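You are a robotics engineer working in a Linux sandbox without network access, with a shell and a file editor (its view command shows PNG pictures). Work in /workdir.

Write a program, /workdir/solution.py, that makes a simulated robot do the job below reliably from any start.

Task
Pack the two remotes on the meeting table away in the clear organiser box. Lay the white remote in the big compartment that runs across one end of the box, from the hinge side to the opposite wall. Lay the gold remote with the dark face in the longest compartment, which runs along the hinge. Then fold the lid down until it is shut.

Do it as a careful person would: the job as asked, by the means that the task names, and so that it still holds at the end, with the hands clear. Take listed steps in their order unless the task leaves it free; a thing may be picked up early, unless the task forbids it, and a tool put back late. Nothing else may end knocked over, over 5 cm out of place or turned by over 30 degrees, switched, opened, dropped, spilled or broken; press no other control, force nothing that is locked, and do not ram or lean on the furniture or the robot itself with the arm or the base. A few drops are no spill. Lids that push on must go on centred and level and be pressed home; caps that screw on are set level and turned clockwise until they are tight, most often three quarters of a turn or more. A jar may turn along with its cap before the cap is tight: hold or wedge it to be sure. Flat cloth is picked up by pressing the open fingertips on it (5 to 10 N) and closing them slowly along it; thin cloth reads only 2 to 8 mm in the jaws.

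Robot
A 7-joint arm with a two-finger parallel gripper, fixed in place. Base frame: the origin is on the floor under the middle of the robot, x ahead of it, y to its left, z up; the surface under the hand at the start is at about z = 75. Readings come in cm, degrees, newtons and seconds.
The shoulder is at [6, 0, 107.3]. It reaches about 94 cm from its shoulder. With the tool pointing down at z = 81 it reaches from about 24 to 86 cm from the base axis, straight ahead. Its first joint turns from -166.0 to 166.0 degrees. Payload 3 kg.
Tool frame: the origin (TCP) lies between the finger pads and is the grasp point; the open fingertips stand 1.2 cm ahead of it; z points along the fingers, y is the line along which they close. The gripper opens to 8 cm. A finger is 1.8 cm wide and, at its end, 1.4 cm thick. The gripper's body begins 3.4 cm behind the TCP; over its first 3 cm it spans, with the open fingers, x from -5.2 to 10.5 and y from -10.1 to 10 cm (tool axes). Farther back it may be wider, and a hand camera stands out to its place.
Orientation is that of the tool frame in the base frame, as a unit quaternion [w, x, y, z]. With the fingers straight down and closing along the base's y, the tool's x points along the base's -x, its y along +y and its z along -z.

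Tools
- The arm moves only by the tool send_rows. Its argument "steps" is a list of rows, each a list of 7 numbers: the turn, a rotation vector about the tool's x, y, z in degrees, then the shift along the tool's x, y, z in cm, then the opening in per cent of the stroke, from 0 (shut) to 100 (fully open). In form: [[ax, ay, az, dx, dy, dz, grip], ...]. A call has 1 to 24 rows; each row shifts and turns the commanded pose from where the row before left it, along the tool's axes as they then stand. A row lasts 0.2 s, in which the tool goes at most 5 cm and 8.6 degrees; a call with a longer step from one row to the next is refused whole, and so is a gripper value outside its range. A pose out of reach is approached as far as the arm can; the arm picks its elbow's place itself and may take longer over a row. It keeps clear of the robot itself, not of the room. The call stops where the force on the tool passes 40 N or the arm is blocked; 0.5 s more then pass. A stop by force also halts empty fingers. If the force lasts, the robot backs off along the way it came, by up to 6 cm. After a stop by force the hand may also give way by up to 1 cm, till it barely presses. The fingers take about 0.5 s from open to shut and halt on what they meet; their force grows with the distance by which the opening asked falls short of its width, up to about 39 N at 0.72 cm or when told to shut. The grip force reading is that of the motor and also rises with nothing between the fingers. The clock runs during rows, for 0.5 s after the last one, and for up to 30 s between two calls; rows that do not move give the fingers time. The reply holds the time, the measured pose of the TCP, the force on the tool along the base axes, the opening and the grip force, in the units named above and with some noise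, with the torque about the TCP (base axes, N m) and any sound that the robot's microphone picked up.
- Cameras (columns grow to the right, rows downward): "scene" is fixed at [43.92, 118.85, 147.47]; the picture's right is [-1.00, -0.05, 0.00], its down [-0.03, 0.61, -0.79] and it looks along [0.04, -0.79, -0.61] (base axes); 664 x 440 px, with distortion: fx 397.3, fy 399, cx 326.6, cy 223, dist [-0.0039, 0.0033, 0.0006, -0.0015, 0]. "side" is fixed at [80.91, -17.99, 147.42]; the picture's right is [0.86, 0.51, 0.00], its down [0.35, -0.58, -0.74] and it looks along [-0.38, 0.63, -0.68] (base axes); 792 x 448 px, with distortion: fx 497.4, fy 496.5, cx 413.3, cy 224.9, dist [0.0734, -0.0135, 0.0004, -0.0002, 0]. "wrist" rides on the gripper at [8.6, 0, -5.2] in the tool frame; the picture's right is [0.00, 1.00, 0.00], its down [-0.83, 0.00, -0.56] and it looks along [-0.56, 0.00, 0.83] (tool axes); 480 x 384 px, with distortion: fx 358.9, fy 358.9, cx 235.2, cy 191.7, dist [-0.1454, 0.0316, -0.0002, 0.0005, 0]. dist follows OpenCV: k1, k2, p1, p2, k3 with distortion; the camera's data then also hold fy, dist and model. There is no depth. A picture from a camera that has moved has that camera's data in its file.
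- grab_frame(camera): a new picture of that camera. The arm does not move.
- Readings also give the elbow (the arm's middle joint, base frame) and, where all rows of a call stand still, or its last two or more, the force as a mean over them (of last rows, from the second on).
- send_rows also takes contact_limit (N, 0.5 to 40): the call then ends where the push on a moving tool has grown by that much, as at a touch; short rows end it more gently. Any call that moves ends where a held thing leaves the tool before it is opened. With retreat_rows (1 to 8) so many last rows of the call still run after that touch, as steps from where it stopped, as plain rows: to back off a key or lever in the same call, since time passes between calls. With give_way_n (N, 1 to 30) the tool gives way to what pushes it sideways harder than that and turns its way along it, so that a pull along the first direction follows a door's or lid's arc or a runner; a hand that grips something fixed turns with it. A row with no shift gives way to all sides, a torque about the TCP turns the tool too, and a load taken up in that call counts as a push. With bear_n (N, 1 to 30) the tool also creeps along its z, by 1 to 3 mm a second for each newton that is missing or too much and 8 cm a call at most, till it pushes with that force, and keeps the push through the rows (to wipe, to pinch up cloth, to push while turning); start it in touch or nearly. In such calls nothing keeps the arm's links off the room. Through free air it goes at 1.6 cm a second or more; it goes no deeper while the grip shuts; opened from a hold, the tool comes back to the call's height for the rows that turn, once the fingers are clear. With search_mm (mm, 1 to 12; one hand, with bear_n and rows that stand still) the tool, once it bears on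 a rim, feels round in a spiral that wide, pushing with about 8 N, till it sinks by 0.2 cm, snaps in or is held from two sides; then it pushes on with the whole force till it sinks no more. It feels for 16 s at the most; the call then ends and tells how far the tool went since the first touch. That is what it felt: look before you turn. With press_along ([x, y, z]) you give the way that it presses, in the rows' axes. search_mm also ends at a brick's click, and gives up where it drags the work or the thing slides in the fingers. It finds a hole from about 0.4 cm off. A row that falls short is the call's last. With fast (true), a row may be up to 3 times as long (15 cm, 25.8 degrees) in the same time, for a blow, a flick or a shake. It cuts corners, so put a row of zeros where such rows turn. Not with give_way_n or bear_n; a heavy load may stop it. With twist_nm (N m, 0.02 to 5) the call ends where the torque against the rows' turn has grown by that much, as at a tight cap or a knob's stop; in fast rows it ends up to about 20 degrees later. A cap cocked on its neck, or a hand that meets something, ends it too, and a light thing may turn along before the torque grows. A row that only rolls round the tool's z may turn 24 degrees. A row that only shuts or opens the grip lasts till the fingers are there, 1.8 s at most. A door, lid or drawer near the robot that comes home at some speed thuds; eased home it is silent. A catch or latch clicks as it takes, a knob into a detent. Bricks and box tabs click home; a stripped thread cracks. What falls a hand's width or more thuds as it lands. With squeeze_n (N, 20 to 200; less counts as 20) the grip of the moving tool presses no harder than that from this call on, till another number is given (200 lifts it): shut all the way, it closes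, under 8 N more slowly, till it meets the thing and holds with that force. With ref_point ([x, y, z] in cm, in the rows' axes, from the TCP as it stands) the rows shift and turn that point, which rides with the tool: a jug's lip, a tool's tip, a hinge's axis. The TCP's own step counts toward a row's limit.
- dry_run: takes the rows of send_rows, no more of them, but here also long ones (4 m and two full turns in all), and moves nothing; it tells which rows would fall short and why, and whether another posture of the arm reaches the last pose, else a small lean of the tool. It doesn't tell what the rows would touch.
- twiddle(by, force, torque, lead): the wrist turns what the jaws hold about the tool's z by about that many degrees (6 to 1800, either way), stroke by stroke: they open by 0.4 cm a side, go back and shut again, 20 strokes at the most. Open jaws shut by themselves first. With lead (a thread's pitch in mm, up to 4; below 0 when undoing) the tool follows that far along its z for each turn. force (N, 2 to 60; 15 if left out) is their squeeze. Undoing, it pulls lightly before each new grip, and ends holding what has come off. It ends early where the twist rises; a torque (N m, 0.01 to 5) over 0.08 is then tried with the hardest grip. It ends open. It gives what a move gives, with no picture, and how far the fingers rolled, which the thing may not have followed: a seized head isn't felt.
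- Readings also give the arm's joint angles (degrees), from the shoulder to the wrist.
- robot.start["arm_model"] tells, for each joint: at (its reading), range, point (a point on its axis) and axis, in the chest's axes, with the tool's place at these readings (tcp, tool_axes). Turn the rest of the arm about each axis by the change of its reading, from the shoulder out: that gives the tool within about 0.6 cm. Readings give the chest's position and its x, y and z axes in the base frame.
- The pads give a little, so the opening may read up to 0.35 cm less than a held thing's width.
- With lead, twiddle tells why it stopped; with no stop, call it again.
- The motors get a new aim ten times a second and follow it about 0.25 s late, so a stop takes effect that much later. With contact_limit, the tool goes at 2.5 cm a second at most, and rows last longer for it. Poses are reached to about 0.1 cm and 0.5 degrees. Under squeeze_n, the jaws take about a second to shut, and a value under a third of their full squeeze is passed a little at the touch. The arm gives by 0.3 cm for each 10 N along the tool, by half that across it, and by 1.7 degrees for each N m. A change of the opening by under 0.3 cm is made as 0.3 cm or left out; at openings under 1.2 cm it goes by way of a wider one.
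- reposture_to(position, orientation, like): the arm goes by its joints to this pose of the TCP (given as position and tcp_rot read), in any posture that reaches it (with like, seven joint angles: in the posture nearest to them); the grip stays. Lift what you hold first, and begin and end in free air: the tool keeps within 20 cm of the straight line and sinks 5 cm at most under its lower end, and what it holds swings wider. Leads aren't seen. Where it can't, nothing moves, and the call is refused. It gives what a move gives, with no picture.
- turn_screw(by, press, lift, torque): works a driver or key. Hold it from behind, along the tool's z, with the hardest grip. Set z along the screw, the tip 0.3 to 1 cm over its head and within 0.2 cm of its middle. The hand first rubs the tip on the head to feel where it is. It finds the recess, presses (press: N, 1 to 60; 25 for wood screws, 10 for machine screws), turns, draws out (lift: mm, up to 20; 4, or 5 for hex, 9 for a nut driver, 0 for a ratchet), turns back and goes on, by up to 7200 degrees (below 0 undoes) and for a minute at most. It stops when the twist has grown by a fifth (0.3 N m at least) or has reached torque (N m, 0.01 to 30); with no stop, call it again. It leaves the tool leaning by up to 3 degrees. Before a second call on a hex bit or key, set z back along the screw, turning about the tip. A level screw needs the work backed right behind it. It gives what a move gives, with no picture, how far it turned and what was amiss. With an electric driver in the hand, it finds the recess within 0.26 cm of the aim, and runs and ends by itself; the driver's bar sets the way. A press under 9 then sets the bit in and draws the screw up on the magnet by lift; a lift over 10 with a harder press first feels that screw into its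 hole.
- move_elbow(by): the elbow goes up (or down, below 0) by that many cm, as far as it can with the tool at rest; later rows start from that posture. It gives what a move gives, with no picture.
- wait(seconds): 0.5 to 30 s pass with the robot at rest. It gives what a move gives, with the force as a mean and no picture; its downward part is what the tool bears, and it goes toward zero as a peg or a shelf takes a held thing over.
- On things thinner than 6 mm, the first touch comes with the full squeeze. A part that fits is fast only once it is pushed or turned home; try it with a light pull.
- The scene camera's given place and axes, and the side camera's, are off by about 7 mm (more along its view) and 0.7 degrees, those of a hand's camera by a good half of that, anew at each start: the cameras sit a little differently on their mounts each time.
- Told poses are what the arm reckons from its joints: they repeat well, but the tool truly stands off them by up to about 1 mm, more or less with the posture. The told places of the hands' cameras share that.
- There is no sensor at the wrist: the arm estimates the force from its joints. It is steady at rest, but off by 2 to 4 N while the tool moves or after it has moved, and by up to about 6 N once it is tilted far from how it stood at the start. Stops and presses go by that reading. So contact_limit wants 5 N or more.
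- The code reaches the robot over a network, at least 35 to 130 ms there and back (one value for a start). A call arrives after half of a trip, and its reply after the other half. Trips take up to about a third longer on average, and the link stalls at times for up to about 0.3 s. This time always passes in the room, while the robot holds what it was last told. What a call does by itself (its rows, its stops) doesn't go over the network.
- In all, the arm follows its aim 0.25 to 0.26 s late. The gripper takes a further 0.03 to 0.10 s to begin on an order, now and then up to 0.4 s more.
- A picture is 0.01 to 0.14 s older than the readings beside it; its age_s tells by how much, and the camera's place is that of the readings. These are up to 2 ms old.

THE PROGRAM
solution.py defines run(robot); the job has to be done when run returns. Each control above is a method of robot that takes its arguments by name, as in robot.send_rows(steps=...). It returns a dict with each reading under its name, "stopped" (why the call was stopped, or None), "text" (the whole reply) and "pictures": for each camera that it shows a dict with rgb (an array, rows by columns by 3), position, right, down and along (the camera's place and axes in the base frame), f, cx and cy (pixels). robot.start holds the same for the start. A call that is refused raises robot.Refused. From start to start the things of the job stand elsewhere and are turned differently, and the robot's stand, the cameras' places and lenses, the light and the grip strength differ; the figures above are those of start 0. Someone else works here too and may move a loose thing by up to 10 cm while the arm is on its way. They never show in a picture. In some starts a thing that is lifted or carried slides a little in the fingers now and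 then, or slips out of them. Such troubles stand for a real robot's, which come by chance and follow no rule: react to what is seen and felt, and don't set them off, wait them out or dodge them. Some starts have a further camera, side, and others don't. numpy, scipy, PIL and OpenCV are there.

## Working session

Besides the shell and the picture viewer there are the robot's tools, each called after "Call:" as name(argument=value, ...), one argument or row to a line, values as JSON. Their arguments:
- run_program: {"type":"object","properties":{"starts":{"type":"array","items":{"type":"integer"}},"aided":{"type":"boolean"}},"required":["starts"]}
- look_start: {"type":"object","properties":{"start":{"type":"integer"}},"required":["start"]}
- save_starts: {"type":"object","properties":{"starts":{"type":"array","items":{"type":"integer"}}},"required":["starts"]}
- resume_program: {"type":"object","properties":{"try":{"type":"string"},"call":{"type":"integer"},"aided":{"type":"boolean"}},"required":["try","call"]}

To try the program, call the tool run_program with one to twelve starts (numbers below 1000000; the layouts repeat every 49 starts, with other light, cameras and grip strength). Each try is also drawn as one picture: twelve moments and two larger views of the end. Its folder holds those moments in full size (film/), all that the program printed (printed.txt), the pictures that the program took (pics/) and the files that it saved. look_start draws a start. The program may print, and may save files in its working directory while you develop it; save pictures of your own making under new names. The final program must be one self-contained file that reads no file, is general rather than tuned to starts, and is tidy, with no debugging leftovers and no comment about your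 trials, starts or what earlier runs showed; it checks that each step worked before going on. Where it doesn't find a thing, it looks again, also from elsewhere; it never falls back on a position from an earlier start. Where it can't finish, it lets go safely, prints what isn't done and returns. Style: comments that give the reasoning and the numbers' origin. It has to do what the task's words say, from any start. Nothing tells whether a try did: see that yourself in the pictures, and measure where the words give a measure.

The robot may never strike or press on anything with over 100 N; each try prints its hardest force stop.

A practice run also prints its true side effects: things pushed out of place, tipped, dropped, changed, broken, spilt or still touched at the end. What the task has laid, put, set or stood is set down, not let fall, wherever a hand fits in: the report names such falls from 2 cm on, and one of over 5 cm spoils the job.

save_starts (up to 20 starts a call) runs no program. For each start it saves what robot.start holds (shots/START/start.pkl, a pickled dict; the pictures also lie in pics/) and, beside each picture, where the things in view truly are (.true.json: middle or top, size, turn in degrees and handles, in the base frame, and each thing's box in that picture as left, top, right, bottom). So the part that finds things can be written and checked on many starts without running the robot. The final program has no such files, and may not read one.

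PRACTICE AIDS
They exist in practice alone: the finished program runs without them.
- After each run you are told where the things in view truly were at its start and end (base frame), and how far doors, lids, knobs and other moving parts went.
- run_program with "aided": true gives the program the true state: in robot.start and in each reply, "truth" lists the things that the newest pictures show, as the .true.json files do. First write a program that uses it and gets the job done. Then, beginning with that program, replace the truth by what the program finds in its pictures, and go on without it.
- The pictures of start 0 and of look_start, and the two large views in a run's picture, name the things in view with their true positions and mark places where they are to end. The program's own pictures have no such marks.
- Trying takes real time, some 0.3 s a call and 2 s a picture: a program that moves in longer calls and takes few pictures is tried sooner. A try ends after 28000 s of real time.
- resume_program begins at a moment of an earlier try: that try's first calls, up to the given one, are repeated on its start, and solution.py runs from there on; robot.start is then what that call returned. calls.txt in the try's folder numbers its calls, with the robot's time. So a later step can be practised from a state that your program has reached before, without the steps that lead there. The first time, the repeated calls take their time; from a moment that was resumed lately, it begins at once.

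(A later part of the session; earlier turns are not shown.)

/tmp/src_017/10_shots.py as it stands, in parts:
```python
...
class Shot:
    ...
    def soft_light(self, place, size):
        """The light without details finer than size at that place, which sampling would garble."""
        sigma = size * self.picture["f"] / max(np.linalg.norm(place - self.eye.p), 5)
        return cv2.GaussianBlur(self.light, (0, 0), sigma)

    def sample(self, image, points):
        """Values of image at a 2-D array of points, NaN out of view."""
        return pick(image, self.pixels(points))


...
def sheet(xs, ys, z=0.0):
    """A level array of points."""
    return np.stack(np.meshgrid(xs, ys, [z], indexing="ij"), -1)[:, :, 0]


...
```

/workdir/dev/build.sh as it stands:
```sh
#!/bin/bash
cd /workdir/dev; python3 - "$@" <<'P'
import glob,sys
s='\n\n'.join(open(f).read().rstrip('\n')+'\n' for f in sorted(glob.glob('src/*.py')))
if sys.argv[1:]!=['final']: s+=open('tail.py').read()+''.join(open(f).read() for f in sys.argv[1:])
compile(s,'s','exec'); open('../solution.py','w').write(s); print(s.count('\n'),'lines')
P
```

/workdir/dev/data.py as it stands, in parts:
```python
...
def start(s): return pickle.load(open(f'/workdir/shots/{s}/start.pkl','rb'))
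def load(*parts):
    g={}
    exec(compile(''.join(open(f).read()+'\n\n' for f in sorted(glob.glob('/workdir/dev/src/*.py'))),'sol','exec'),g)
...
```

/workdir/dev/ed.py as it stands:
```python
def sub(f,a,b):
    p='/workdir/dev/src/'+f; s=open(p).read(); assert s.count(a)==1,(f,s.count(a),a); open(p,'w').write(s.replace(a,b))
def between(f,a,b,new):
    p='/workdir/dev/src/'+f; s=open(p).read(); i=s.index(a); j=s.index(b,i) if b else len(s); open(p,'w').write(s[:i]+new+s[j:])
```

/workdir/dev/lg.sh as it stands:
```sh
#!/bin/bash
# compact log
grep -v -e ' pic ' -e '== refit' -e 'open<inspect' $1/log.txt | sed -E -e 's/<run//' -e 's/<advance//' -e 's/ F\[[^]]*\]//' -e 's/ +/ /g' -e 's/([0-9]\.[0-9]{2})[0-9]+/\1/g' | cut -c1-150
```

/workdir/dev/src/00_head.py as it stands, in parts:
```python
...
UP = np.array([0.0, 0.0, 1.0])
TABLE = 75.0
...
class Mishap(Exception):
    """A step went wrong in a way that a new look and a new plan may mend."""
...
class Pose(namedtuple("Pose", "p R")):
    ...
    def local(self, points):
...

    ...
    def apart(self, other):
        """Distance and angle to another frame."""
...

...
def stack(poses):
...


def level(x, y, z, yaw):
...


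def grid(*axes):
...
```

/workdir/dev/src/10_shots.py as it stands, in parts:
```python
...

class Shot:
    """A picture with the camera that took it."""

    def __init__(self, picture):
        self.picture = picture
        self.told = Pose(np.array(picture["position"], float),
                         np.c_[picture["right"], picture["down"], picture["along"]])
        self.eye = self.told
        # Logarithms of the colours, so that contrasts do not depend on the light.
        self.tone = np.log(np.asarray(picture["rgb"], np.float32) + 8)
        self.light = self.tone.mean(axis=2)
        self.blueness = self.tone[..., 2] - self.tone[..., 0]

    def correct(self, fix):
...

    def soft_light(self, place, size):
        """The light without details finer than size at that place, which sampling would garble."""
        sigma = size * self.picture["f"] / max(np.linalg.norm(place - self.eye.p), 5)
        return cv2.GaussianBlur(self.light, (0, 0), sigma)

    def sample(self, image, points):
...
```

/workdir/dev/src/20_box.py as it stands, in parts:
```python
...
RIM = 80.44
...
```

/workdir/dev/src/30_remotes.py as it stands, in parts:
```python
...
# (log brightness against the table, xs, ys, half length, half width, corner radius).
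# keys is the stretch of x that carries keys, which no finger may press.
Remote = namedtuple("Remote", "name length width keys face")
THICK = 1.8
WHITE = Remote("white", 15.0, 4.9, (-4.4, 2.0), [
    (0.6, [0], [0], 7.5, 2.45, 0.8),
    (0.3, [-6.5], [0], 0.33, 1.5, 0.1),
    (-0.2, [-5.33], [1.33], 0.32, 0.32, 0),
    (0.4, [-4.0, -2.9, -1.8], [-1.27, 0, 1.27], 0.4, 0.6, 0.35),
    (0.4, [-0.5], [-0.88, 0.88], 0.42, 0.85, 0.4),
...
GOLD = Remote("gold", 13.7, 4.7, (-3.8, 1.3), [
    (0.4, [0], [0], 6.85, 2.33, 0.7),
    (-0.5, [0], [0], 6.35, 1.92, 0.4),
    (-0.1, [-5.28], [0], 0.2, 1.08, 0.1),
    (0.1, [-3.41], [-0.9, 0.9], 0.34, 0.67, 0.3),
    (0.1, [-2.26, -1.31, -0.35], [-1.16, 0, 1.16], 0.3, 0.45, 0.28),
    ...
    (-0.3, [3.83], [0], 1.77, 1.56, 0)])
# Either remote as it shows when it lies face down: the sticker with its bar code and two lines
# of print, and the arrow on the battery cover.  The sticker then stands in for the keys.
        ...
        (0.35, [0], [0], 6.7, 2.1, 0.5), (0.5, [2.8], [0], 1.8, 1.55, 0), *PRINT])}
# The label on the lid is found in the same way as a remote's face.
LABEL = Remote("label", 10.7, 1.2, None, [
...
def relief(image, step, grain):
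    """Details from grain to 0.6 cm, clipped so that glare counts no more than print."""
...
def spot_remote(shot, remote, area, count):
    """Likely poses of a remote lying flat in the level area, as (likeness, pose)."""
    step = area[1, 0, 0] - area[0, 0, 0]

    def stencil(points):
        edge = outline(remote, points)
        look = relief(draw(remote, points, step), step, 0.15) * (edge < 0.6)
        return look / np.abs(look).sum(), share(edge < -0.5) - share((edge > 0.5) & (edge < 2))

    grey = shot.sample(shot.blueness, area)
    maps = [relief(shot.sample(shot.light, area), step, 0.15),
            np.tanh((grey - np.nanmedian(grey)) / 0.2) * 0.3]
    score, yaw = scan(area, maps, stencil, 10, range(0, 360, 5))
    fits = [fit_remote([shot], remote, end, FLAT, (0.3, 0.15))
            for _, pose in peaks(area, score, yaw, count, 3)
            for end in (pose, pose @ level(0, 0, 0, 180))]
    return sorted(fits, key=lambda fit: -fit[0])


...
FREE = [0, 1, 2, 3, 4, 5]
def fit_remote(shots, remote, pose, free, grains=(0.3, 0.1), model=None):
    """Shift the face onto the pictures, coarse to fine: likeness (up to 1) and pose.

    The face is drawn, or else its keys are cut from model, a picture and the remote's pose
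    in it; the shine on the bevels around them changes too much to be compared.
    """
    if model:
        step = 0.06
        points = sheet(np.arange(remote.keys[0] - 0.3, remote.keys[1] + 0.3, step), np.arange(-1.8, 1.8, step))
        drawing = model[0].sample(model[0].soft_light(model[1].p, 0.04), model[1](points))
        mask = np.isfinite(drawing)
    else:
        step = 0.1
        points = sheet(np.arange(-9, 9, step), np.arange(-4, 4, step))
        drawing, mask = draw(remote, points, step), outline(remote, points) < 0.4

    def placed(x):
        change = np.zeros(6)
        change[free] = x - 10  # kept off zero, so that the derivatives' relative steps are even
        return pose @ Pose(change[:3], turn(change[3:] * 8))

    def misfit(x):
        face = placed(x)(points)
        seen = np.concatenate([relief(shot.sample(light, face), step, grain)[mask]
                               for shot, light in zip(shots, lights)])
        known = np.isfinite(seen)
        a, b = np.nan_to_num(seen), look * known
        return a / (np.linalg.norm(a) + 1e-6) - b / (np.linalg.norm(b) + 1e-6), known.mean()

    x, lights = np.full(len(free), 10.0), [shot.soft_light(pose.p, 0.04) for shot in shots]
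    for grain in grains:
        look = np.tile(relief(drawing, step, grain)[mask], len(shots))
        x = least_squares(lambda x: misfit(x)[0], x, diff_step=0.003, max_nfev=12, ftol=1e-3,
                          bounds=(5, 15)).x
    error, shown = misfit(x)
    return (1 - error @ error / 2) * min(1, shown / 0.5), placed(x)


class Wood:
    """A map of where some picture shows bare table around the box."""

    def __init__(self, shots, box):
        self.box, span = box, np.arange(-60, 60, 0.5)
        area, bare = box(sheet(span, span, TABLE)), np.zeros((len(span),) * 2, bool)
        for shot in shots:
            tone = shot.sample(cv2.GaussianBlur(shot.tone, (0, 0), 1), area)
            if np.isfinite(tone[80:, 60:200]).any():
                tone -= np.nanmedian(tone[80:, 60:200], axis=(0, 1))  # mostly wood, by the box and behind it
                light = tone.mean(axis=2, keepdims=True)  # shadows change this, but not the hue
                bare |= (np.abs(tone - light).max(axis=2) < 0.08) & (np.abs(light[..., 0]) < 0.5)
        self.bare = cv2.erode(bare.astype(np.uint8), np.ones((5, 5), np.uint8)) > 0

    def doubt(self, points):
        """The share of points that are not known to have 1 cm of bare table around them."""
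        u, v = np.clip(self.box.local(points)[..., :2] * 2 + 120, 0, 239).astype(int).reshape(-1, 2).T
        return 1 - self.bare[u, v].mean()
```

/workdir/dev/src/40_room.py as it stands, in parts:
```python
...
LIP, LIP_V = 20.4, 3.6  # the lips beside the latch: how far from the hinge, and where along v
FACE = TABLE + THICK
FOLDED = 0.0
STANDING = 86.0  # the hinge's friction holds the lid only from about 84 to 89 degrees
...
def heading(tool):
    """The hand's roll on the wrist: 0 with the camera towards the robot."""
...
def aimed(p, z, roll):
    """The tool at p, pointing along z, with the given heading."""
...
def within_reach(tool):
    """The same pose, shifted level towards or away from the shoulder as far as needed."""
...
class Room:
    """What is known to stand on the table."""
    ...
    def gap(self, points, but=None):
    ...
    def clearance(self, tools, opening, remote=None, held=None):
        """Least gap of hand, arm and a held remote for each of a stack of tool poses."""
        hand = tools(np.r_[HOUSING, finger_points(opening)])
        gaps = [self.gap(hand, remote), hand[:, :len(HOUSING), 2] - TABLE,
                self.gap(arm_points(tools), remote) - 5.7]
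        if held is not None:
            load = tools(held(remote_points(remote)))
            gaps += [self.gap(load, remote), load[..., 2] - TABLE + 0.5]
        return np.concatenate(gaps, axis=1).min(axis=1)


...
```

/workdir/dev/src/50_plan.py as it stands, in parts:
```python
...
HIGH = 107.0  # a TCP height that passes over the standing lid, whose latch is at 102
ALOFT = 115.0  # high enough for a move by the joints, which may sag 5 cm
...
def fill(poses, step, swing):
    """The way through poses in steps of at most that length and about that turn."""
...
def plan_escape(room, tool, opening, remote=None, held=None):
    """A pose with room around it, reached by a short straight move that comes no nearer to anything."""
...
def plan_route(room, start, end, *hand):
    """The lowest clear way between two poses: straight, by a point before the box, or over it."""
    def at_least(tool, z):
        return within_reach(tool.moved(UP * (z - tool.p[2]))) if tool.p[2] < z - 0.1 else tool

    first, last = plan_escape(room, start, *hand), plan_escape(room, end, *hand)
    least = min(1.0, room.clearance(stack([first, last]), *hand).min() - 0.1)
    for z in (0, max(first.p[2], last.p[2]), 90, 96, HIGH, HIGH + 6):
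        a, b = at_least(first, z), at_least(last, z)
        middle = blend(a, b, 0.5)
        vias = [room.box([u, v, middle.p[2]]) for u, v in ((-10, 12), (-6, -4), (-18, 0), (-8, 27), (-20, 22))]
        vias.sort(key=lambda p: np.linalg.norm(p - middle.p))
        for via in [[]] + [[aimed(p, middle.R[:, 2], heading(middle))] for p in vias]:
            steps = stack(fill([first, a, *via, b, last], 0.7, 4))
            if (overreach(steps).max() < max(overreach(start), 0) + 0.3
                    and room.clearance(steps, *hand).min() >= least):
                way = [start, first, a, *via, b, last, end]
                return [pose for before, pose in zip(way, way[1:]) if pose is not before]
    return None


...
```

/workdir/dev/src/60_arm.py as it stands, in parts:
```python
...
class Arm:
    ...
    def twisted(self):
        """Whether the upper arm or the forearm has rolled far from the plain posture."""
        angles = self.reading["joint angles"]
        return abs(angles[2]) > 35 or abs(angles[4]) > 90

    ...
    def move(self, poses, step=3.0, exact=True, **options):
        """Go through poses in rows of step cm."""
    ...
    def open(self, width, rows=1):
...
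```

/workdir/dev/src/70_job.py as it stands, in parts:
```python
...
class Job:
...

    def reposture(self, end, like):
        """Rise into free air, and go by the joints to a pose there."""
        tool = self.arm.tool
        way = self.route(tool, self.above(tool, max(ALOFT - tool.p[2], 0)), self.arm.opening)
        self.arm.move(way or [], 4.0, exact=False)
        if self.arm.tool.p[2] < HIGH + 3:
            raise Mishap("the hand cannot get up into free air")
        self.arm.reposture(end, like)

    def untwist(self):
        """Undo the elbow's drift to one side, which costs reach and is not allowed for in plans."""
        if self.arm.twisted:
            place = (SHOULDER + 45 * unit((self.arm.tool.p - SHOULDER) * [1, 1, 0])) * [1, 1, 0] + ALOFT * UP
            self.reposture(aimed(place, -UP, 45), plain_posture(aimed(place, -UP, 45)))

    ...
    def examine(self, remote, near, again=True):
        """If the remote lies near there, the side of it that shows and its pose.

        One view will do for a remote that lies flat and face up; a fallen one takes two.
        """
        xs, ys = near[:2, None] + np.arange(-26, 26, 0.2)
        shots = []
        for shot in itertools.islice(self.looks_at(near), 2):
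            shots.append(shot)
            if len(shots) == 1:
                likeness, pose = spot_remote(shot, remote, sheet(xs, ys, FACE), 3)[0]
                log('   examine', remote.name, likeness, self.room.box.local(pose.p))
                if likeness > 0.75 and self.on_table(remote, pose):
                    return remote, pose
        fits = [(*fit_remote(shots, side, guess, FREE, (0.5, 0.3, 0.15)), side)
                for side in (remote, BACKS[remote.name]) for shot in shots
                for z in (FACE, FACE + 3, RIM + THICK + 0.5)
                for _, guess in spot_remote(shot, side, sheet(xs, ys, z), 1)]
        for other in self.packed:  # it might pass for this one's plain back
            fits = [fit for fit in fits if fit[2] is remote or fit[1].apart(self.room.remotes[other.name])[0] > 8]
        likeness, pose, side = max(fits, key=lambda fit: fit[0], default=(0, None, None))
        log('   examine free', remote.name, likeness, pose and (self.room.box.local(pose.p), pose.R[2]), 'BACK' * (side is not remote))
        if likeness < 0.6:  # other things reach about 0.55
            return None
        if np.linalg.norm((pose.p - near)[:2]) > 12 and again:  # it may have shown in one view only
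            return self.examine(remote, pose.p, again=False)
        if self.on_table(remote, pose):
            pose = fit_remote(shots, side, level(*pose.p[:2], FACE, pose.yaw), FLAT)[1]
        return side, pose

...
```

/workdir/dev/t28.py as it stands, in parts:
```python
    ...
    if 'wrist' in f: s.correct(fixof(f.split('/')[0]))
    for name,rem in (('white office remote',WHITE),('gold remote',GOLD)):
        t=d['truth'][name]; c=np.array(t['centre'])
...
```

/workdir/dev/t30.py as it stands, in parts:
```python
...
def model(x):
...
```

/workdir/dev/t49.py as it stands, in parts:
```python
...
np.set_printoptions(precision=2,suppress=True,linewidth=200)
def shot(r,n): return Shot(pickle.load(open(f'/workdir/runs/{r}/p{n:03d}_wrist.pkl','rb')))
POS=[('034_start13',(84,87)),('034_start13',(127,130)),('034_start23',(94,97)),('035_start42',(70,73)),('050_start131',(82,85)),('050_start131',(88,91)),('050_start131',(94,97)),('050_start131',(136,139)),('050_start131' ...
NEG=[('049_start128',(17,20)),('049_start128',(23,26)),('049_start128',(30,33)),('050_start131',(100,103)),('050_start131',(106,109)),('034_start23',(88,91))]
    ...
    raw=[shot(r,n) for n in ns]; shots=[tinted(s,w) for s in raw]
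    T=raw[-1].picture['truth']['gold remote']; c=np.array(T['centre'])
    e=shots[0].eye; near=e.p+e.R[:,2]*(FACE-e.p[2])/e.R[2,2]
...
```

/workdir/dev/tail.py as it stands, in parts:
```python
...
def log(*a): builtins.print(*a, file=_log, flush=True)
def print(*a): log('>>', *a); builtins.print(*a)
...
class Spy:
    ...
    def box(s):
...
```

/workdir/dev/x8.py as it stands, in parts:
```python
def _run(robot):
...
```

```bash
cd /workdir/dev; python3 - <<'P'
from ed import *
f='10_shots.py'
sub(f,'''        self.light = self.tone.mean(axis=2)
        self.blueness = self.tone[..., 2] - self.tone[..., 0]
''','''        self.blueness = self.mix(BLUENESS)
''')
sub(f,'''class Shot:
''','''# Mixes of red, green and blue.
LIGHT, BLUENESS, GREENNESS = np.full(3, 1 / 3), np.array([-1, 0, 1]), np.array([-1, 2, -1])


class Shot:
''')
sub(f,'''    def soft_light(self, place, size):
        """The light without details finer than size at that place, which sampling would garble."""
        sigma = size * self.picture["f"] / max(np.linalg.norm(place - self.eye.p), 5)
        return cv2.GaussianBlur(self.light, (0, 0), sigma)
''','''    def mix(self, weights):
        return self.tone @ np.float32(weights)

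    def soft(self, weights, place):
        """A mix without details finer than 0.04 cm at that place, which sampling would garble."""
        sigma = 0.04 * self.picture["f"] / max(np.linalg.norm(place - self.eye.p), 5)
        return cv2.GaussianBlur(self.mix(weights), (0, 0), sigma)
''')
f='30_remotes.py'
sub(f,'''# keys is the stretch of x that carries keys, which no finger may press.
Remote = namedtuple("Remote", "name length width keys face")
''','''# keys is the stretch of x that carries keys, which no finger may press.
# shade is the mix of colours in which the face is drawn; hue is one that sets it off from the table.
Remote = namedtuple("Remote", "name length width keys face shade hue", defaults=(LIGHT, BLUENESS))
''')
between(f,'# Either remote as it shows when it lies face down','# The label on the lid','''# Either remote as it shows when it lies face down, with the sticker standing in for the keys.
# The gold back mirrors the lamps, so its colour has to count as much as its brightness.
STICKER_X = 2.8
BACKS = {
    "white": WHITE._replace(keys=(1.0, 4.6), face=[
        (0.55, [0], [0], 7.45, 2.4, 0.7),
        (0.2, [3.75], [0], 0.45, 1.05, 0),
        (0.35, [2.7], [0], 0.15, 1.2, 0),
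        (0.2, [1.8], [0], 0.2, 1.25, 0),
        (0.35, [-4.0], [0], 0.18, 0.2, 0.1)]),
    "gold": GOLD._replace(keys=(1.0, 4.6), shade=LIGHT + 3 * GREENNESS, hue=GREENNESS, face=[
        (0.55, [0], [0], 6.85, 2.3, 0.7),
        (0.4, [2.8], [0], 1.8, 1.55, 0),
        (0.1, [3.75], [0], 0.45, 1.05, 0),
        (0.25, [2.7], [0], 0.15, 1.2, 0),
        (0.1, [1.8], [0], 0.2, 1.25, 0)])}
# The sticker by itself: a bar code and two lines of print.
STICKER = Remote("sticker", 2.7, 2.2, None, [
    (0.5, [0], [0], 3, 3, 0),
    (0.2, [0.95], [0], 0.45, 1.05, 0),
    (0.35, [-0.1], [0], 0.15, 1.2, 0),
    (0.2, [-1.0], [0], 0.2, 1.25, 0)])
''')
sub(f,'''    grey = shot.sample(shot.blueness, area)
    maps = [relief(shot.sample(shot.light, area), step, 0.15),
            np.tanh((grey - np.nanmedian(grey)) / 0.2) * 0.3]
''','''    shade, hue = (shot.sample(shot.mix(weights), area) for weights in (remote.shade, remote.hue))
    maps = [relief(shade, step, 0.15), np.tanh((hue - np.nanmedian(hue)) / 0.2) * 0.3]
''')
sub(f,'''        step = 0.06
''','''        step, shade = 0.06, LIGHT
''')
sub(f,'''model[0].soft_light(model[1].p, 0.04)''','''model[0].soft(shade, model[1].p)''')
sub(f,'''        step = 0.1
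        points = sheet(np.arange(-9''','''        step, shade = 0.1, remote.shade
        points = sheet(np.arange(-9''')
sub(f,'''[shot.soft_light(pose.p, 0.04) for shot in shots]''','''[shot.soft(shade, pose.p) for shot in shots]''')
sub(f,'''class Wood:
''','''def fit_fallen(shots, remote, area):
    """Poses in which a remote may lie, at any tilt and either way up, as (likeness, side, pose)."""
    for side, shot, z in itertools.product((remote, BACKS[remote.name]), shots, (FACE, FACE + 3, RIM + THICK + 0.5)):
        for _, guess in spot_remote(shot, side, area + z * UP, 1):
            likeness, pose = fit_remote(shots, side, guess, FREE, (0.5, 0.3, 0.15))
            # Other things reach 0.5 as a face.  Any long edge reaches 0.6 as a back, but 0.2 as its sticker.
            if side is remote and likeness > 0.6:
                yield likeness, side, pose
            elif side is not remote and likeness > 0.5:
                if fit_remote(shots, STICKER, pose @ level(STICKER_X, 0, 0, 0), [0, 1], [0.15])[0] > 0.4:
                    yield likeness, side, pose


class Wood:
''')
sub(f,'''THICK = 1.8
''','''THICK = 1.8
FACE = TABLE + THICK
''')
f='40_room.py'
sub(f,'''FACE = TABLE + THICK
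''','')
sub(f,'''            gaps += [self.gap(load, remote), load[..., 2] - TABLE + 0.5]
''','''            # It may slide round in the fingers on the way, by up to about 9 degrees.
            droop = 0.16 * np.linalg.norm((load - tools.p[:, None])[..., :2], axis=-1, keepdims=True)
            gaps += [self.gap(load - droop * UP, remote), load[..., 2] - TABLE + 0.5]
''')
f='50_plan.py'
sub(f,'''    first, last = plan_escape(room, start, *hand), plan_escape(room, end, *hand)
    least = min(1.0, room.clearance(stack([first, last]), *hand).min() - 0.1)
    for z in (0, max(first.p[2], last.p[2]), 90, 96, HIGH, HIGH + 6):
''','''    if np.all(np.less(start.apart(end), (3, 15))):
        gaps = room.clearance(stack([start] + fill([start, end], 0.3, 2)), *hand)
        if gaps.min() > min(gaps[0], gaps[-1], 1.0) - 0.1:
            return [end]
    first, last = plan_escape(room, start, *hand), plan_escape(room, end, *hand)
    least = min(1.0, room.clearance(stack([first, last]), *hand).min() - 0.1)
    low, high = sorted([first.p[2], last.p[2]])
    for z in sorted({max(z, low) for z in (low, low + 2, low + 4, high, 90, 96, HIGH, HIGH + 6)}):
''')
f='60_arm.py'
sub(f,'abs(angles[2]) > 35','abs(angles[2]) > 28')
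f='70_job.py'
between(f,'    def reposture(self, end, like):','    def untwist','''    def reposture(self, end, like):
        """Rise into free air, aslant if a joint's limit bars the straight way, and go by the joints to a pose."""
        tool = self.arm.tool
        shifts = grid([0, -15, -30], [0, -20, 20], [max(ALOFT - tool.p[2], 0)]) @ self.room.box.R.T
        tops = [within_reach(aimed(tool.p + shift, z, heading(tool) + roll))
                for roll in (0, -40, 40) for shift in shifts for z in (tool.R[:, 2], -UP)]
        way = next(filter(None, map(self.clear_way, tops)), None)
        if way is None:
            raise Mishap("the hand cannot get up into free air")
        self.arm.move(way, 4.0)
        self.arm.reposture(end, like)

''')
between(f,'''        fits = [(*fit_remote(shots, side, guess, FREE''','''        if np.linalg.norm((pose.p - near)[:2]) > 12''','''        fits = list(fit_fallen(shots, remote, sheet(xs, ys)))
        for other in self.packed:  # its keys might pass for the sticker
            fits = [fit for fit in fits if fit[1] is remote or fit[2].apart(self.room.remotes[other.name])[0] > 8]
        if not fits:
            return None
        likeness, side, pose = max(fits, key=lambda fit: fit[0])
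        log('   examine free', remote.name, likeness, (self.room.box.local(pose.p), pose.R[2]), 'BACK' * (side is not remote))
''')
P
grep -n "\.light\|soft_light\|PRINT" src/*.py; cat data.py
cat > t51.py <<'P'
from data import *
import sys
g=load(); globals().update(g)
np.set_printoptions(precision=2,suppress=True,linewidth=200)
def shot(r,n): return Shot(pickle.load(open(f'/workdir/runs/{r}/p{n:03d}_wrist.pkl','rb')))
exec(''.join(l for l in open('t49.py') if l.startswith(('POS','NEG'))))
import re
def pair(r):
    L=open(f'/workdir/runs/{r}/log.txt').read(); L=L[:L.index('BACK')]; return tuple(map(int,re.findall(r'#(\d+) pic wrist',L)[-2:]))
jobs=[(GOLD,r,ns) for r,ns in POS+NEG]+[(WHITE,r,pair(r)) for r in ('034_start11','043_start109')]+[(WHITE,r,ns) for r,ns in NEG[1:]+POS[:2]]
for R,r,ns in jobs[int(sys.argv[1])::2]:
    shots=[shot(r,n) for n in ns]
    T=shots[-1].picture['truth']['gold remote' if R is GOLD else 'white office remote']; c=np.array(T['centre'])
    e=shots[0].eye; near=e.p+e.R[:,2]*(FACE-e.p[2])/e.R[2,2]
    xs,ys=near[:2,None]+np.arange(-26,26,.2)
    fits=list(fit_fallen(shots,R,sheet(xs,ys)))
    if fits:
        l,side,p=max(fits,key=lambda f:f[0]); print(R.name,r,ns,T.get('tilt'),'%.2f'%l,'face' if side is R else 'back',p.p-c,p.R[2],flush=True)
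    else: print(R.name,r,ns,T.get('tilt'),'none')
P
export OMP_NUM_THREADS=1 OPENBLAS_NUM_THREADS=1; ./build.sh; (python3 t51.py 0 > /tmp/a.txt &  python3 t51.py 1 > /tmp/b.txt; wait); sort /tmp/a.txt /tmp/b.txt
```

```text
import pickle,glob,numpy as np,json
from tab import truth
def boxtruth(T):
    L=np.array(T["organiser's left compartment"]['top']); K=np.array(T["organiser's long back compartment"]['top'])
    a=T["organiser's left compartment"]['yaw']+90; u=np.array([np.cos(np.radians(a)),np.sin(np.radians(a))]); v=np.array([-u[1],u[0]])
    c=(L[:2]-.25*u-11.7*v+K[:2]-4.75*u+5.2*v+np.array(T['organiser lid']['pivot'][:2])-10.35*u)/3
    return c[0],c[1],a
def start(s): return pickle.load(open(f'/workdir/shots/{s}/start.pkl','rb'))
def load(*parts):
    g={}
    exec(compile(''.join(open(f).read()+'\n\n' for f in sorted(glob.glob('/workdir/dev/src/*.py'))),'sol','exec'),g)
    return g
1731 lines
gold 034_start13 (127, 130) 180 0.76 back [-0.15  0.37  0.58] [ 0.01 -0.17  0.99]
gold 034_start13 (84, 87) 180 0.72 back [-0.33  0.03  1.36] [ 0.02 -0.16  0.99]
gold 034_start23 (88, 91) 180 none
gold 034_start23 (94, 97) 180 0.65 back [ 0.3  -0.3   0.51] [ 0.01 -0.08  1.  ]
gold 035_start42 (70, 73) 180 0.73 back [0.14 0.06 0.8 ] [ 0.01 -0.11  0.99]
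gold 049_start128 (17, 20) 0 0.60 back [-0.83 18.23 -0.63] [0.01 0.03 1.  ]
gold 049_start128 (23, 26) 0 none
gold 049_start128 (30, 33) 0 0.52 back [ 0.88 17.41 -2.28] [-0.07 -0.07  1.  ]
gold 050_start131 (100, 103) 180 none
gold 050_start131 (106, 109) 180 none
gold 050_start131 (136, 139) 180 0.64 back [-0.2   0.06  0.87] [-0.02 -0.23  0.97]
gold 050_start131 (188, 191) 180 0.70 back [-0.43  0.18  1.43] [-0.02 -0.03  1.  ]
gold 050_start131 (82, 85) 180 0.78 back [-0.33  0.13  1.21] [-0.02 -0.06  1.  ]
gold 050_start131 (88, 91) 180 0.57 back [0.02 0.14 0.9 ] [ 0.   -0.22  0.97]
gold 050_start131 (94, 97) 180 0.77 back [-0.35  0.02  1.1 ] [-0.02 -0.13  0.99]
white 034_start11 (48, 51) 180 0.87 back [ 0.04 -0.05  0.43] [0.01 0.   1.  ]
white 034_start13 (127, 130) 0 0.52 back [-15.66 -25.72   1.56] [-0.17  0.38  0.91]
white 034_start13 (84, 87) 0 none
white 034_start23 (88, 91) 0 none
white 043_start109 (66, 69) 180 0.73 back [ 0.25 -0.28  0.76] [ 0.01 -0.01  1.  ]
white 049_start128 (23, 26) 0 none
white 049_start128 (30, 33) 0 0.76 face [-0.33 -0.04  0.98] [-0.01  0.02  1.  ]
white 050_start131 (100, 103) 0 none
white 050_start131 (106, 109) 0 none
```

```bash
cd /workdir/dev; python3 - <<'P'
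from ed import *
sub('30_remotes.py','side is not remote and likeness > 0.5:','side is not remote and likeness > 0.55:')
P
cat > x51.py <<'P'

def run(robot):
    spy = Spy(robot); pics = {}
    for cam in ('scene', 'side', 'wrist'):
        try: pics[cam] = spy.grab_frame(camera=cam)['pictures'][cam]
        except robot.Refused: pass
    spy.start = dict(robot.start, pictures=pics)
    _survey = Job.survey
    def first(self):
        if self.room is None:
            self.room = Room(spy.box(), STANDING); self.untwist()
        _survey(self)
    Job.survey = first
    _run(spy)
P
./build.sh x51.py
```

```text
1745 lines
```

Call:
resume_program(
  try="050_start134",
  call=193,
  aided=true,
)

```text
start 134: the program ran to its end; ended at 415 s after 39 calls; force stops 0; side effects: none; picture: runs/051_start134/film.png
truly, at the start (base frame, cm): white office remote middle [81.8, 36.7, 75.9], turned -142.0 degrees; organiser's left compartment top [63.7, 37.7, 75.2], turned -90.0 degrees; gold remote middle [43.0, 16.1, 75.9], turned -21.0 degrees; organiser's long back compartment top [68.2, 20.8, 75.2], turned -90.0 degrees; organiser lid middle [74.1, 26.0, 90.4], turned to 86.0 degrees (shut 0.0, open 191.0)
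truly, at the end (base frame, cm): white office remote middle [64.7, 37.6, 76.1], turned -92.0 degrees; organiser's left compartment top [64.4, 37.8, 75.2], turned -91.0 degrees; gold remote middle [68.8, 20.2, 76.1], turned 6.0 degrees; organiser's long back compartment top [68.6, 20.8, 75.2], turned -91.0 degrees; organiser lid middle [74.7, 25.9, 90.4], turned to 86.4 degrees (shut 0.0, open 191.0); minus key middle [68.3, 16.8, 77.1], slid to -0.0 (shut 0.0, open 0.1); timer key middle [67.9, 17.9, 77.1], slid to -0.0 (shut 0.0, open 0.1); clean key middle [69.1, 18.0, 77.1], slid to -0.0 (shut 0.0, open 0.1); eco key middle [67.8, 18.8, 77.1], slid to -0.0 (shut 0.0, open 0.1); plus key middle [70.1, 17.0, 77.1], slid to -0.0 (shut 0.0, open 0.1); quiet key middle [69.0, 18.9, 77.1], slid to -0.0 (shut 0.0, open 0.1); swing key middle [67.7, 19.7, 77.1], slid to -0.0 (shut 0.0, open 0.1); lock key middle [70.2, 18.1, 77.1], slid to -0.0 (shut 0.0, open 0.1); sleep key middle [68.9, 19.9, 77.1], slid to -0.0 (shut 0.0, open 0.1); light key middle [70.1, 19.0, 77.1], slid to -0.0 (shut 0.0, open 0.1); mode key middle [67.6, 20.9, 77.1], slid to -0.0 (shut 0.0, open 0.1)
truly, parts that move: organiser lid turns from 0 (shut) to 191 (open) degrees: 86 at the start, -0 to 86.4 on the way, 86.4 at the end; organiser latch turns from 0 (shut) to 80 (open) degrees: 26 at the start, 25.9 to 26 on the way, 25.9 at the end; power key slides from 0 (shut) to 1 (open) mm: -0 at the start, -0 to -0 on the way, -0 at the end; minus key slides from 0 (shut) to 1 (open) mm: -0 at the start, -0 to -0 on the way, -0 at the end; timer key slides from 0 (shut) to 1 (open) mm: -0 at the start, -0 to -0 on the way, -0 at the end; clean key slides from 0 (shut) to 1 (open) mm: -0 at the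 start, -0 to -0 on the way, -0 at the end; eco key slides from 0 (shut) to 1 (open) mm: -0 at the start, -0 to -0 on the way, -0 at the end; plus key slides from 0 (shut) to 1 (open) mm: -0 at the start, -0 to -0 on the way, -0 at the end
Giving up: the hand cannot get up into free air
Not done: the white remote is not in its compartment; the gold remote is not in its compartment; the lid is not shut
```

Call:
resume_program(
  try="050_start131",
  call=75,
  aided=true,
)

```text
start 131: the program ran to its end; ended at 257 s after 51 calls; force stops 0; side effects: none; picture: runs/052_start131/film.png
truly, at the start (base frame, cm): white office remote middle [21.0, 77.1, 75.9], turned -71.0 degrees; organiser's left compartment top [42.3, 53.7, 75.2], turned 0.0 degrees; gold remote middle [34.9, 32.2, 75.9], turned -150.0 degrees; organiser's long back compartment top [59.2, 58.2, 75.2], turned 0.0 degrees; organiser lid middle [54.0, 64.1, 90.4], turned to 86.0 degrees (shut 0.0, open 191.0); organiser latch middle [54.0, 62.0, 101.0], turned to 26.0 degrees (shut 0.0, open 80.0)
truly, at the end (base frame, cm): white office remote middle [42.5, 53.5, 76.1], turned -180.0 degrees; organiser's left compartment top [42.3, 53.7, 75.2], turned 0.0 degrees; gold remote middle [55.9, 60.0, 76.3], turned 88.0 degrees; organiser's long back compartment top [59.2, 58.1, 75.2], turned 0.0 degrees; organiser lid middle [54.0, 53.7, 81.3], turned to -0.0 degrees (shut 0.0, open 191.0); organiser latch middle [54.0, 43.0, 80.0], turned to 26.0 degrees (shut 0.0, open 80.0); minus key middle [44.0, 52.3, 77.1], slid to -0.0 (shut 0.0, open 0.1); power key middle [42.5, 52.3, 77.1], slid to -0.0 (shut 0.0, open 0.1); plus key middle [40.9, 52.3, 77.1],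 slid to -0.0 (shut 0.0, open 0.1); mode key middle [43.4, 54.0, 77.1], slid to -0.0 (shut 0.0, open 0.1); fan key middle [41.6, 54.0, 77.1], slid to -0.0 (shut 0.0, open 0.1); swing key middle [43.7, 55.3, 77.1], slid to -0.0 (shut 0.0, open 0.1); sleep key middle [42.5, 55.3, 77.1], slid to -0.0 (shut 0.0, open 0.1); turbo key middle [41.2, 55.3, 77.1], slid to -0.0 (shut 0.0, open 0.1); eco key middle [43.7, 56.4, 77.1], slid to -0.0 (shut 0.0, open 0.1); organiser box middle [54.0, 53.4, 77.7], turned 0.0 degrees
truly, parts that move: organiser lid turns from 0 (shut) to 191 (open) degrees: 86 at the start, -0 to 86.6 on the way, -0 at the end; organiser latch turns from 0 (shut) to 80 (open) degrees: 26 at the start, 26 to 26 on the way, 26 at the end; minus key slides from 0 (shut) to 1 (open) mm: -0 at the start, -0 to -0 on the way, -0 at the end; mode key slides from 0 (shut) to 1 (open) mm: -0 at the start, -0 to -0 on the way, -0 at the end; plus key slides from 0 (shut) to 1 (open) mm: -0 at the start, -0 to -0 on the way, -0 at the end; fan key slides from 0 (shut) to 1 (open) mm: -0 at the start, -0 to -0 on the way, -0 at the end; power key slides from 0 (shut) to 1 (open) mm: -0 at the start, -0 to -0 on the way, -0 at the end; turbo key slides from 0 (shut) to 1 (open) mm: -0 at the start, -0 to -0 on the way, -0 at the end
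```

```bash
cd /workdir/dev; grep -c ' dry ' ../runs/051*/log.txt; ./lg.sh ../runs/051_start134 | grep -v ' dry ' | head -14;  python3 sm.py 051; python3 sm.py 052; grep examine ../runs/052*/log.txt | grep -v '^#'
```

```text
36
>> Giving up: the hand cannot get up into free air
>> Not done: the white remote is not in its compartment; the gold remote is not in its compartment; the lid is not shut
051_start134 [:Giving up: the hand cannot get up into free air] [:Not done: the white remote is not in its compartment; the gold remote is]
052_start131 free free hold54 m45 untw
     lid 86.1 box [54. 53.4] 90  ->  lid -0.0 box [54. 53.4] 90 | [ 0.1 11.5 76.1] -180 0 | [ 6.6 -1.9 76.3] 88 180
   examine gold 0.3379373 [ 1.22 15.99 76.8 ]
   examine free gold 0.75063384 (array([ 6.44, -1.7 , 77.15]), array([-0.03, -0.07,  1.  ])) BACK
   examine gold 0.4657777 [-7.18 -7.98 76.8 ]
   examine free gold 0.8178284 (array([ 6.63, -1.8 , 77.12]), array([-0.01, -0.13,  0.99])) BACK
```

```bash
cd /workdir/dev; grep ' dry ' ../runs/051*/log.txt | cut -c1-270 | awk 'NR<=12 || NR%4==0'; python3 - <<'P'
from data import *
s=start(0); print({k:np.round(v,1).tolist() for k,v in s['arm_model'].items() if k in('range','at')})
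P
```

```text
#4 dry would fall short: row 4, 5 (row 4: joint 1, 5, 6 at its end (1 is at the shoulder); short by 5.9 cm and 1.0 degrees; another posture of the arm reaches the last pose)
#5 dry would fall short: row 2, 3, 4, 5, 6 (row 2: joint 1, 6 at its end (1 is at the shoulder); short by 0.7 cm and 1.0 degrees; another posture of the arm reaches the last pose)
#6 dry would fall short: row 4, 5, 6 (row 4: joint 5, 6 at its end (1 is at the shoulder); short by 3.2 cm and 2.0 degrees; another posture of the arm reaches the last pose)
#7 dry would fall short: row 2, 3, 4, 5, 6, 7 (row 2: joint 1, 6 at its end (1 is at the shoulder); short by 0.7 cm and 1.0 degrees; another posture of the arm reaches the last pose)
#8 dry would fall short: row 3, 4, 5, 6 (row 3: joint 1, 6 at its end (1 is at the shoulder); short by 1.3 cm and 1.0 degrees; another posture of the arm reaches the last pose)
#9 dry would fall short: row 2, 3, 4, 5, 6 (row 2: joint 1, 6 at its end (1 is at the shoulder); short by 0.7 cm and 1.0 degrees; another posture of the arm reaches the last pose)
#10 dry would fall short: row 4, 5 (row 4: joint 5, 6 at its end (1 is at the shoulder); short by 0.4 cm and 1.0 degrees; another posture of the arm reaches the last pose)
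#11 dry would fall short: row 3, 4, 5 (row 3: joint 1, 6 at its end (1 is at the shoulder); short by 6.5 cm and 8.0 degrees; another posture of the arm reaches the last pose)
#12 dry would fall short: row 5, 6 (row 5: joint 5, 6 at its end (1 is at the shoulder); short by 4.5 cm and 3.0 degrees; another posture of the arm reaches the last pose)
#13 dry would fall short: row 3, 4, 5, 6 (row 3: joint 5, 6 at its end (1 is at the shoulder); short by 3.9 cm and 4.0 degrees; another posture of the arm reaches the last pose)
#14 dry would fall short: row 4, 5, 6 (row 4: joint 1, 6 at its end (1 is at the shoulder); short by 1.3 cm and 1.0 degrees; another posture of the arm reaches the last pose)
#15 dry would fall short: row 3, 4, 5, 6 (row 3: joint 1, 6 at its end (1 is at the shoulder); short by 6.5 cm and 9.0 degrees; another posture of the arm reaches the last pose)
#19 dry would fall short: row 4, 5, 6, 7 (row 4: joint 5, 6 at its end (1 is at the shoulder); short by 6.9 cm and 6.0 degrees; another posture of the arm reaches the last pose)
#23 dry would fall short: row 2, 3, 4, 5 (row 2: joint 1, 6 at its end (1 is at the shoulder); short by 1.2 cm and 3.0 degrees; another posture of the arm reaches the last pose)
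#27 dry would fall short: row 2, 3, 4, 5, 6 (row 2: joint 1, 6 at its end (1 is at the shoulder); short by 0.7 cm and 2.0 degrees; another posture of the arm reaches the last pose)
#31 dry would fall short: row 3, 4, 5, 6 (row 3: joint 5, 6 at its end (1 is at the shoulder); short by 4.1 cm and 6.0 degrees; another posture of the arm reaches the last pose)
#35 dry would fall short: row 3, 4, 5, 6 (row 3: joint 5, 6 at its end (1 is at the shoulder); short by 2.6 cm and 5.0 degrees; another posture of the arm reaches the last pose)
#39 dry would fall short: row 3, 4, 5, 6, 7 (row 3: joint 1, 6 at its end (1 is at the shoulder); short by 2.4 cm and 5.0 degrees; another posture of the arm reaches the last pose)
{'at': [15.1, -19.6, 1.5, 128.2, 0.5, 71.5, 16.2], 'range': [[-164.0, 164.0], [-99.0, 99.0], [-164.0, 164.0], [6.0, 174.0], [-164.0, 164.0], [-33.0, 179.0], [-209.0, 119.0]]}
```

```bash
cd /workdir/dev; python3 - <<'P'
import glob,re,numpy as np
R=np.array([[-164.0, 164.0], [-99.0, 99.0], [-164.0, 164.0], [6.0, 174.0], [-164.0, 164.0], [-33.0, 179.0], [-209.0, 119.0]])
n=0
for d in sorted(glob.glob('/workdir/runs/04[2-4]_*')+glob.glob('/workdir/runs/050_*')):
    n+=1; ev=[]
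    for l in open(d+'/log.txt'):
        m=re.match(r'#(\d+) t[\d.]+ +(\S+).* q(\[.*?\])',l)
        if m:
            q=np.array(eval(m.group(3))); sp=np.minimum(q-R[:,0],R[:,1]-q)
            if sp.min()<6 or q[5]<3 or abs(q[2])>80: ev.append(f"{m.group(1)}:{m.group(2)[:12]}{q.tolist()}".replace(' ',''))
    if ev: print(d[14:],len(ev),' '.join(ev[:5]))
print(n)
P
```

```text
042_start16 4 160:go<pack<adva[26,30,11,123,23,-13,-70] 162:feel<pack<ad[22,40,14,119,19,-19,-69] 163:open<let_go<[23,40,14,119,19,-18,-69] 164:back_off<let[25,30,12,123,21,-12,-68]
042_start17 4 82:go<pack<adva[21,28,13,127,14,-14,-63] 84:feel<pack<ad[20,38,14,123,11,-20,-63] 85:open<let_go<[20,38,14,123,11,-20,-63] 86:back_off<let[22,28,13,127,12,-14,-62]
042_start19 4 83:go<pack<adva[22,26,1,130,-27,-15,-27] 85:feel<pack<ad[28,36,-4,126,-23,-23,-29] 86:open<let_go<[27,36,-4,126,-23,-23,-29] 87:back_off<let[22,26,2,129,-28,-14,-27]
042_start21 4 88:go<pack<adva[40,23,-13,136,-26,-19,-23] 90:feel<pack<ad[43,34,-15,133,-21,-27,-25] 91:open<let_go<[44,34,-16,133,-20,-27,-25] 92:back_off<let[40,23,-12,136,-25,-19,-24]
042_start24 8 242:go<approach<[160,-39,-117,126,-50,47,-30] 244:open<slide<a[160,-39,-117,126,-50,47,-30] 245:slide<advanc[164,-59,-117,118,-70,54,-19] 246:feel<slide<a[164,-62,-117,117,-74,55,-18] 247:drag<slide<a[163,-59,-116,127,-77,53,-8]
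042_start34 4 62:go<pack<adva[39,26,-14,131,20,-15,42] 64:feel<pack<ad[33,36,-8,128,17,-21,44] 65:open<let_go<[33,36,-8,128,17,-22,44] 66:back_off<let[38,26,-13,131,20,-15,41]
042_start39 5 84:go<pack<adva[74,30,-52,137,8,-2,97] 86:feel<pack<ad[63,38,-40,134,10,-8,98] 87:open<let_go<[63,38,-40,134,10,-8,98] 88:back_off<let[75,30,-52,138,10,-2,96] 89:reposture<un[128,26,-113,128,11,34,86]
042_start41 1 175:reposture<un[66,-11,-27,135,60,2,23]
042_start45 5 62:go<pack<adva[50,24,-13,129,-41,-6,-5] 63:go<pack<adva[34,30,-9,121,-47,-14,-3] 65:feel<pack<ad[42,41,-17,117,-40,-21,-6] 66:open<let_go<[42,41,-17,118,-40,-21,-6] 67:back_off<let[33,30,-8,121,-47,-13,-4]
042_start46 1 150:back_off<tak[92,-6,-65,170,-23,14,-75]
043_start100 4 66:go<pack<adva[24,26,-2,129,-32,-16,-22] 68:feel<pack<ad[29,37,-7,125,-28,-22,-24] 69:open<let_go<[29,37,-7,125,-28,-22,-24] 70:back_off<let[23,26,0,129,-33,-15,-21]
043_start101 4 84:go<pack<adva[35,29,-10,122,-45,-14,-3] 86:feel<pack<ad[42,40,-18,118,-39,-21,-5] 87:open<let_go<[42,40,-18,118,-39,-21,-5] 88:back_off<let[33,29,-8,121,-46,-13,-4]
043_start102 5 142:go<pack<adva[10,26,18,133,1,-16,-57] 146:go<pack<adva[30,26,2,130,13,-12,-61] 148:feel<pack<ad[27,36,5,126,10,-18,-60] 149:open<let_go<[27,36,5,126,10,-18,-60] 150:back_off<let[31,26,1,130,12,-12,-60]
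043_start103 5 67:go<pack<adva[4,28,31,128,46,-12,-115] 68:go<pack<adva[14,32,22,115,57,-9,-110] 70:feel<pack<ad[3,46,34,112,48,-18,-112] 71:open<let_go<[3,46,34,112,48,-18,-112] 72:back_off<let[13,33,23,114,60,-8,-115]
043_start104 3 40:reposture<un[-34,23,86,100,-14,86,-125] 71:feel<pack<ad[29,23,-4,139,-14,-5,-50] 72:open<let_go<[28,23,-4,139,-14,-5,-50]
043_start105 9 56:go<approach<[57,-12,-29,171,-16,20,-83] 58:take<pack<ad[64,7,-17,169,24,5,-104] 59:feel<take<pa[50,15,1,165,42,0,-118] 60:open<take<pa[50,15,1,165,42,0,-118] 62:back_off<tak[74,-4,-36,171,-10,13,-81]
043_start106 12 47:looks_at<exa[20,-76,-3,172,-3,84,3] 51:open<approac[20,-76,-3,171,-3,84,3] 53:go<approach<[22,-10,-5,171,-2,19,-1] 55:take<pack<ad[22,7,-3,169,3,5,-4] 56:feel<take<pa[19,15,0,167,4,-2,-5]
043_start107 1 85:reposture<un[105,-35,-57,125,129,-33,-60]
043_start108 6 96:go<pack<adva[31,17,3,141,-23,-1,-90] 97:open<recover[31,17,3,141,-23,-1,-90] 125:go<pack<adva[15,26,12,131,-6,-15,-49] 127:feel<pack<ad[18,36,9,127,-5,-21,-50] 128:open<let_go<[18,36,10,127,-6,-20,-50]
043_start110 5 69:go<pack<adva[-15,42,53,129,-32,0,-70] 75:feel<pack<ad[-14,51,47,124,-35,-3,-74] 76:open<let_go<[-14,51,47,124,-35,-3,-75] 78:reposture<un[-49,39,97,120,-21,35,-72] 94:reposture<un[0,-17,40,120,-156,-33,72]
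043_start111 4 70:go<pack<adva[-1,26,25,135,-4,-16,-59] 72:feel<pack<ad[4,36,19,131,-4,-23,-61] 73:open<let_go<[4,36,19,131,-4,-23,-61] 74:back_off<let[-1,26,24,135,-6,-17,-57]
044_start112 5 68:go<pack<adva[0,30,21,126,-17,-11,-49] 72:go<pack<adva[-11,31,27,127,-22,-12,-49] 74:feel<pack<ad[-3,40,19,124,-20,-18,-51] 75:open<let_go<[-3,40,19,124,-20,-18,-51] 76:back_off<let[-10,31,26,127,-22,-12,-48]
044_start113 2 120:feel<pack<ad[40,57,7,83,19,2,16] 121:open<let_go<[40,57,8,83,18,1,15]
044_start116 8 60:feel<take<pa[-9,15,1,165,-16,0,102] 61:open<take<pa[-8,15,0,165,-16,0,102] 63:back_off<tak[-18,-2,15,169,2,13,89] 68:go<pack<adva[5,10,22,146,15,2,-10] 69:go<pack<adva[1,25,22,135,-7,-16,-54]
044_start118 5 90:go<pack<adva[24,22,-2,138,-27,-20,-29] 91:go<pack<adva[22,26,1,130,-27,-16,-28] 93:feel<pack<ad[28,37,-4,126,-23,-23,-30] 94:open<let_go<[27,37,-4,126,-24,-23,-30] 95:back_off<let[22,26,2,129,-28,-15,-28]
044_start120 5 69:go<pack<adva[11,23,14,139,-11,-19,-46] 70:go<pack<adva[17,26,11,131,-8,-15,-47] 72:feel<pack<ad[16,37,12,127,-2,-21,-55] 73:open<let_go<[16,37,12,127,-2,-21,-55] 74:back_off<let[13,27,16,131,-4,-16,-52]
044_start123 8 56:go<approach<[86,-10,-23,169,-11,20,-43] 59:feel<take<pa[82,17,-4,161,27,2,-67] 60:open<take<pa[81,17,-3,162,28,2,-67] 77:go<approach<[102,-11,-40,169,-20,21,-38] 88:go<pack<adva[49,31,32,124,43,-14,-99]
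044_start124 5 69:go<pack<adva[35,13,4,151,13,-12,-110] 70:go<pack<adva[2,23,31,140,16,-20,-72] 72:feel<pack<ad[5,35,28,137,14,-28,-74] 73:open<let_go<[5,35,28,137,13,-28,-74] 74:back_off<let[2,24,31,140,14,-21,-70]
044_start126 5 66:go<pack<adva[-70,18,-9,142,-52,-20,-16] 67:go<pack<adva[-81,26,-3,127,-70,-20,1] 69:feel<pack<ad[-70,36,-13,127,-50,-30,-13] 70:open<let_go<[-70,36,-13,127,-50,-30,-13] 71:back_off<let[-78,26,-6,128,-66,-22,-2]
044_start127 4 64:go<pack<adva[26,21,3,140,-11,-19,-40] 66:feel<pack<ad[27,32,3,136,-6,-26,-44] 67:open<let_go<[27,32,3,136,-6,-26,-44] 68:back_off<let[25,21,4,140,-7,-20,-43]
044_start128 10 89:go<pack<adva[30,16,8,144,27,-10,-103] 90:open<recover[30,16,8,144,27,-10,-103] 118:go<pack<adva[26,21,13,125,95,-5,-144] 119:open<recover[26,21,13,125,94,-5,-144] 150:go<pack<adva[72,28,-53,137,-8,-1,111]
050_start114 5 190:go<pack<adva[15,26,22,132,22,-18,-72] 191:go<pack<adva[24,30,14,123,25,-13,-73] 193:feel<pack<ad[22,40,16,120,22,-19,-72] 194:open<let_go<[22,40,16,120,22,-19,-72] 195:back_off<let[24,30,13,124,24,-13,-71]
050_start115 5 85:go<pack<adva[21,24,13,134,11,-17,-59] 86:go<pack<adva[26,29,10,126,12,-13,-59] 88:feel<pack<ad[25,39,10,121,10,-18,-59] 89:open<let_go<[25,39,10,121,10,-18,-59] 90:back_off<let[27,29,8,126,12,-13,-58]
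050_start117 5 91:go<pack<adva[13,23,17,137,3,-18,-57] 92:go<pack<adva[12,26,17,132,2,-15,-57] 94:feel<pack<ad[12,37,17,128,6,-21,-63] 95:open<let_go<[12,37,17,128,6,-21,-63] 96:back_off<let[11,26,19,132,6,-15,-61]
050_start119 5 67:go<pack<adva[42,19,-16,145,-24,-23,-27] 68:go<pack<adva[39,22,-12,137,-25,-19,-25] 70:feel<pack<ad[42,34,-14,133,-20,-27,-26] 71:open<let_go<[42,34,-14,133,-20,-27,-26] 72:back_off<let[39,22,-12,137,-24,-19,-25]
050_start122 5 167:go<pack<adva[-8,28,43,136,37,-21,-94] 168:go<pack<adva[5,30,32,127,42,-16,-96] 170:feel<pack<ad[2,42,34,124,34,-24,-95] 171:open<let_go<[2,42,35,124,33,-24,-95] 172:back_off<let[6,29,31,127,39,-16,-93]
050_start125 5 66:go<pack<adva[-31,22,7,130,51,-6,42] 67:go<pack<adva[-27,25,1,124,48,-3,44] 69:feel<pack<ad[-41,36,16,120,48,-12,39] 70:open<let_go<[-41,36,16,120,48,-12,39] 71:back_off<let[-26,25,1,124,49,-3,44]
050_start130 5 88:go<pack<adva[-22,28,51,140,31,-20,-96] 89:go<pack<adva[-11,30,43,133,34,-18,-96] 91:feel<pack<ad[-11,42,41,129,28,-25,-97] 92:open<let_go<[-11,42,41,129,28,-25,-97] 93:back_off<let[-10,29,42,133,32,-18,-94]
050_start131 2 178:looks_at<exa[38,-82,17,171,17,90,-19] 181:looks_at<exa[51,-77,-14,170,-13,87,-86]
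050_start132 9 65:go<pack<adva[40,22,-28,137,-28,-11,88] 66:open<recover[40,22,-28,137,-28,-11,88] 95:go<pack<adva[27,21,1,126,82,1,-23] 96:go<pack<adva[31,24,-3,122,72,2,-11] 100:go<pack<adva[28,19,3,128,80,2,-20]
050_start133 5 73:go<pack<adva[13,26,23,133,20,-18,-72] 74:go<pack<adva[23,30,15,124,24,-14,-73] 76:feel<pack<ad[20,40,17,121,20,-20,-72] 77:open<let_go<[21,39,16,121,20,-19,-72] 78:back_off<let[23,29,14,124,22,-13,-71]
050_start134 31 176:go<approach<[66,-26,-60,174,9,7,70] 177:go<approach<[98,-37,-96,170,29,-8,79] 179:take<pack<ad[112,-46,-111,166,27,-17,75] 180:feel<take<pa[117,-53,-119,164,25,-22,71] 181:open<take<pa[117,-53,-119,164,25,-22,71]
050_start144 5 232:go<approach<[40,-10,-15,170,-7,19,-93] 234:take<pack<ad[44,7,-6,169,13,4,-100] 235:feel<take<pa[38,15,1,167,17,-2,-103] 236:open<take<pa[38,15,1,167,17,-2,-103] 238:back_off<tak[51,-3,-18,170,-3,13,-89]
48
```

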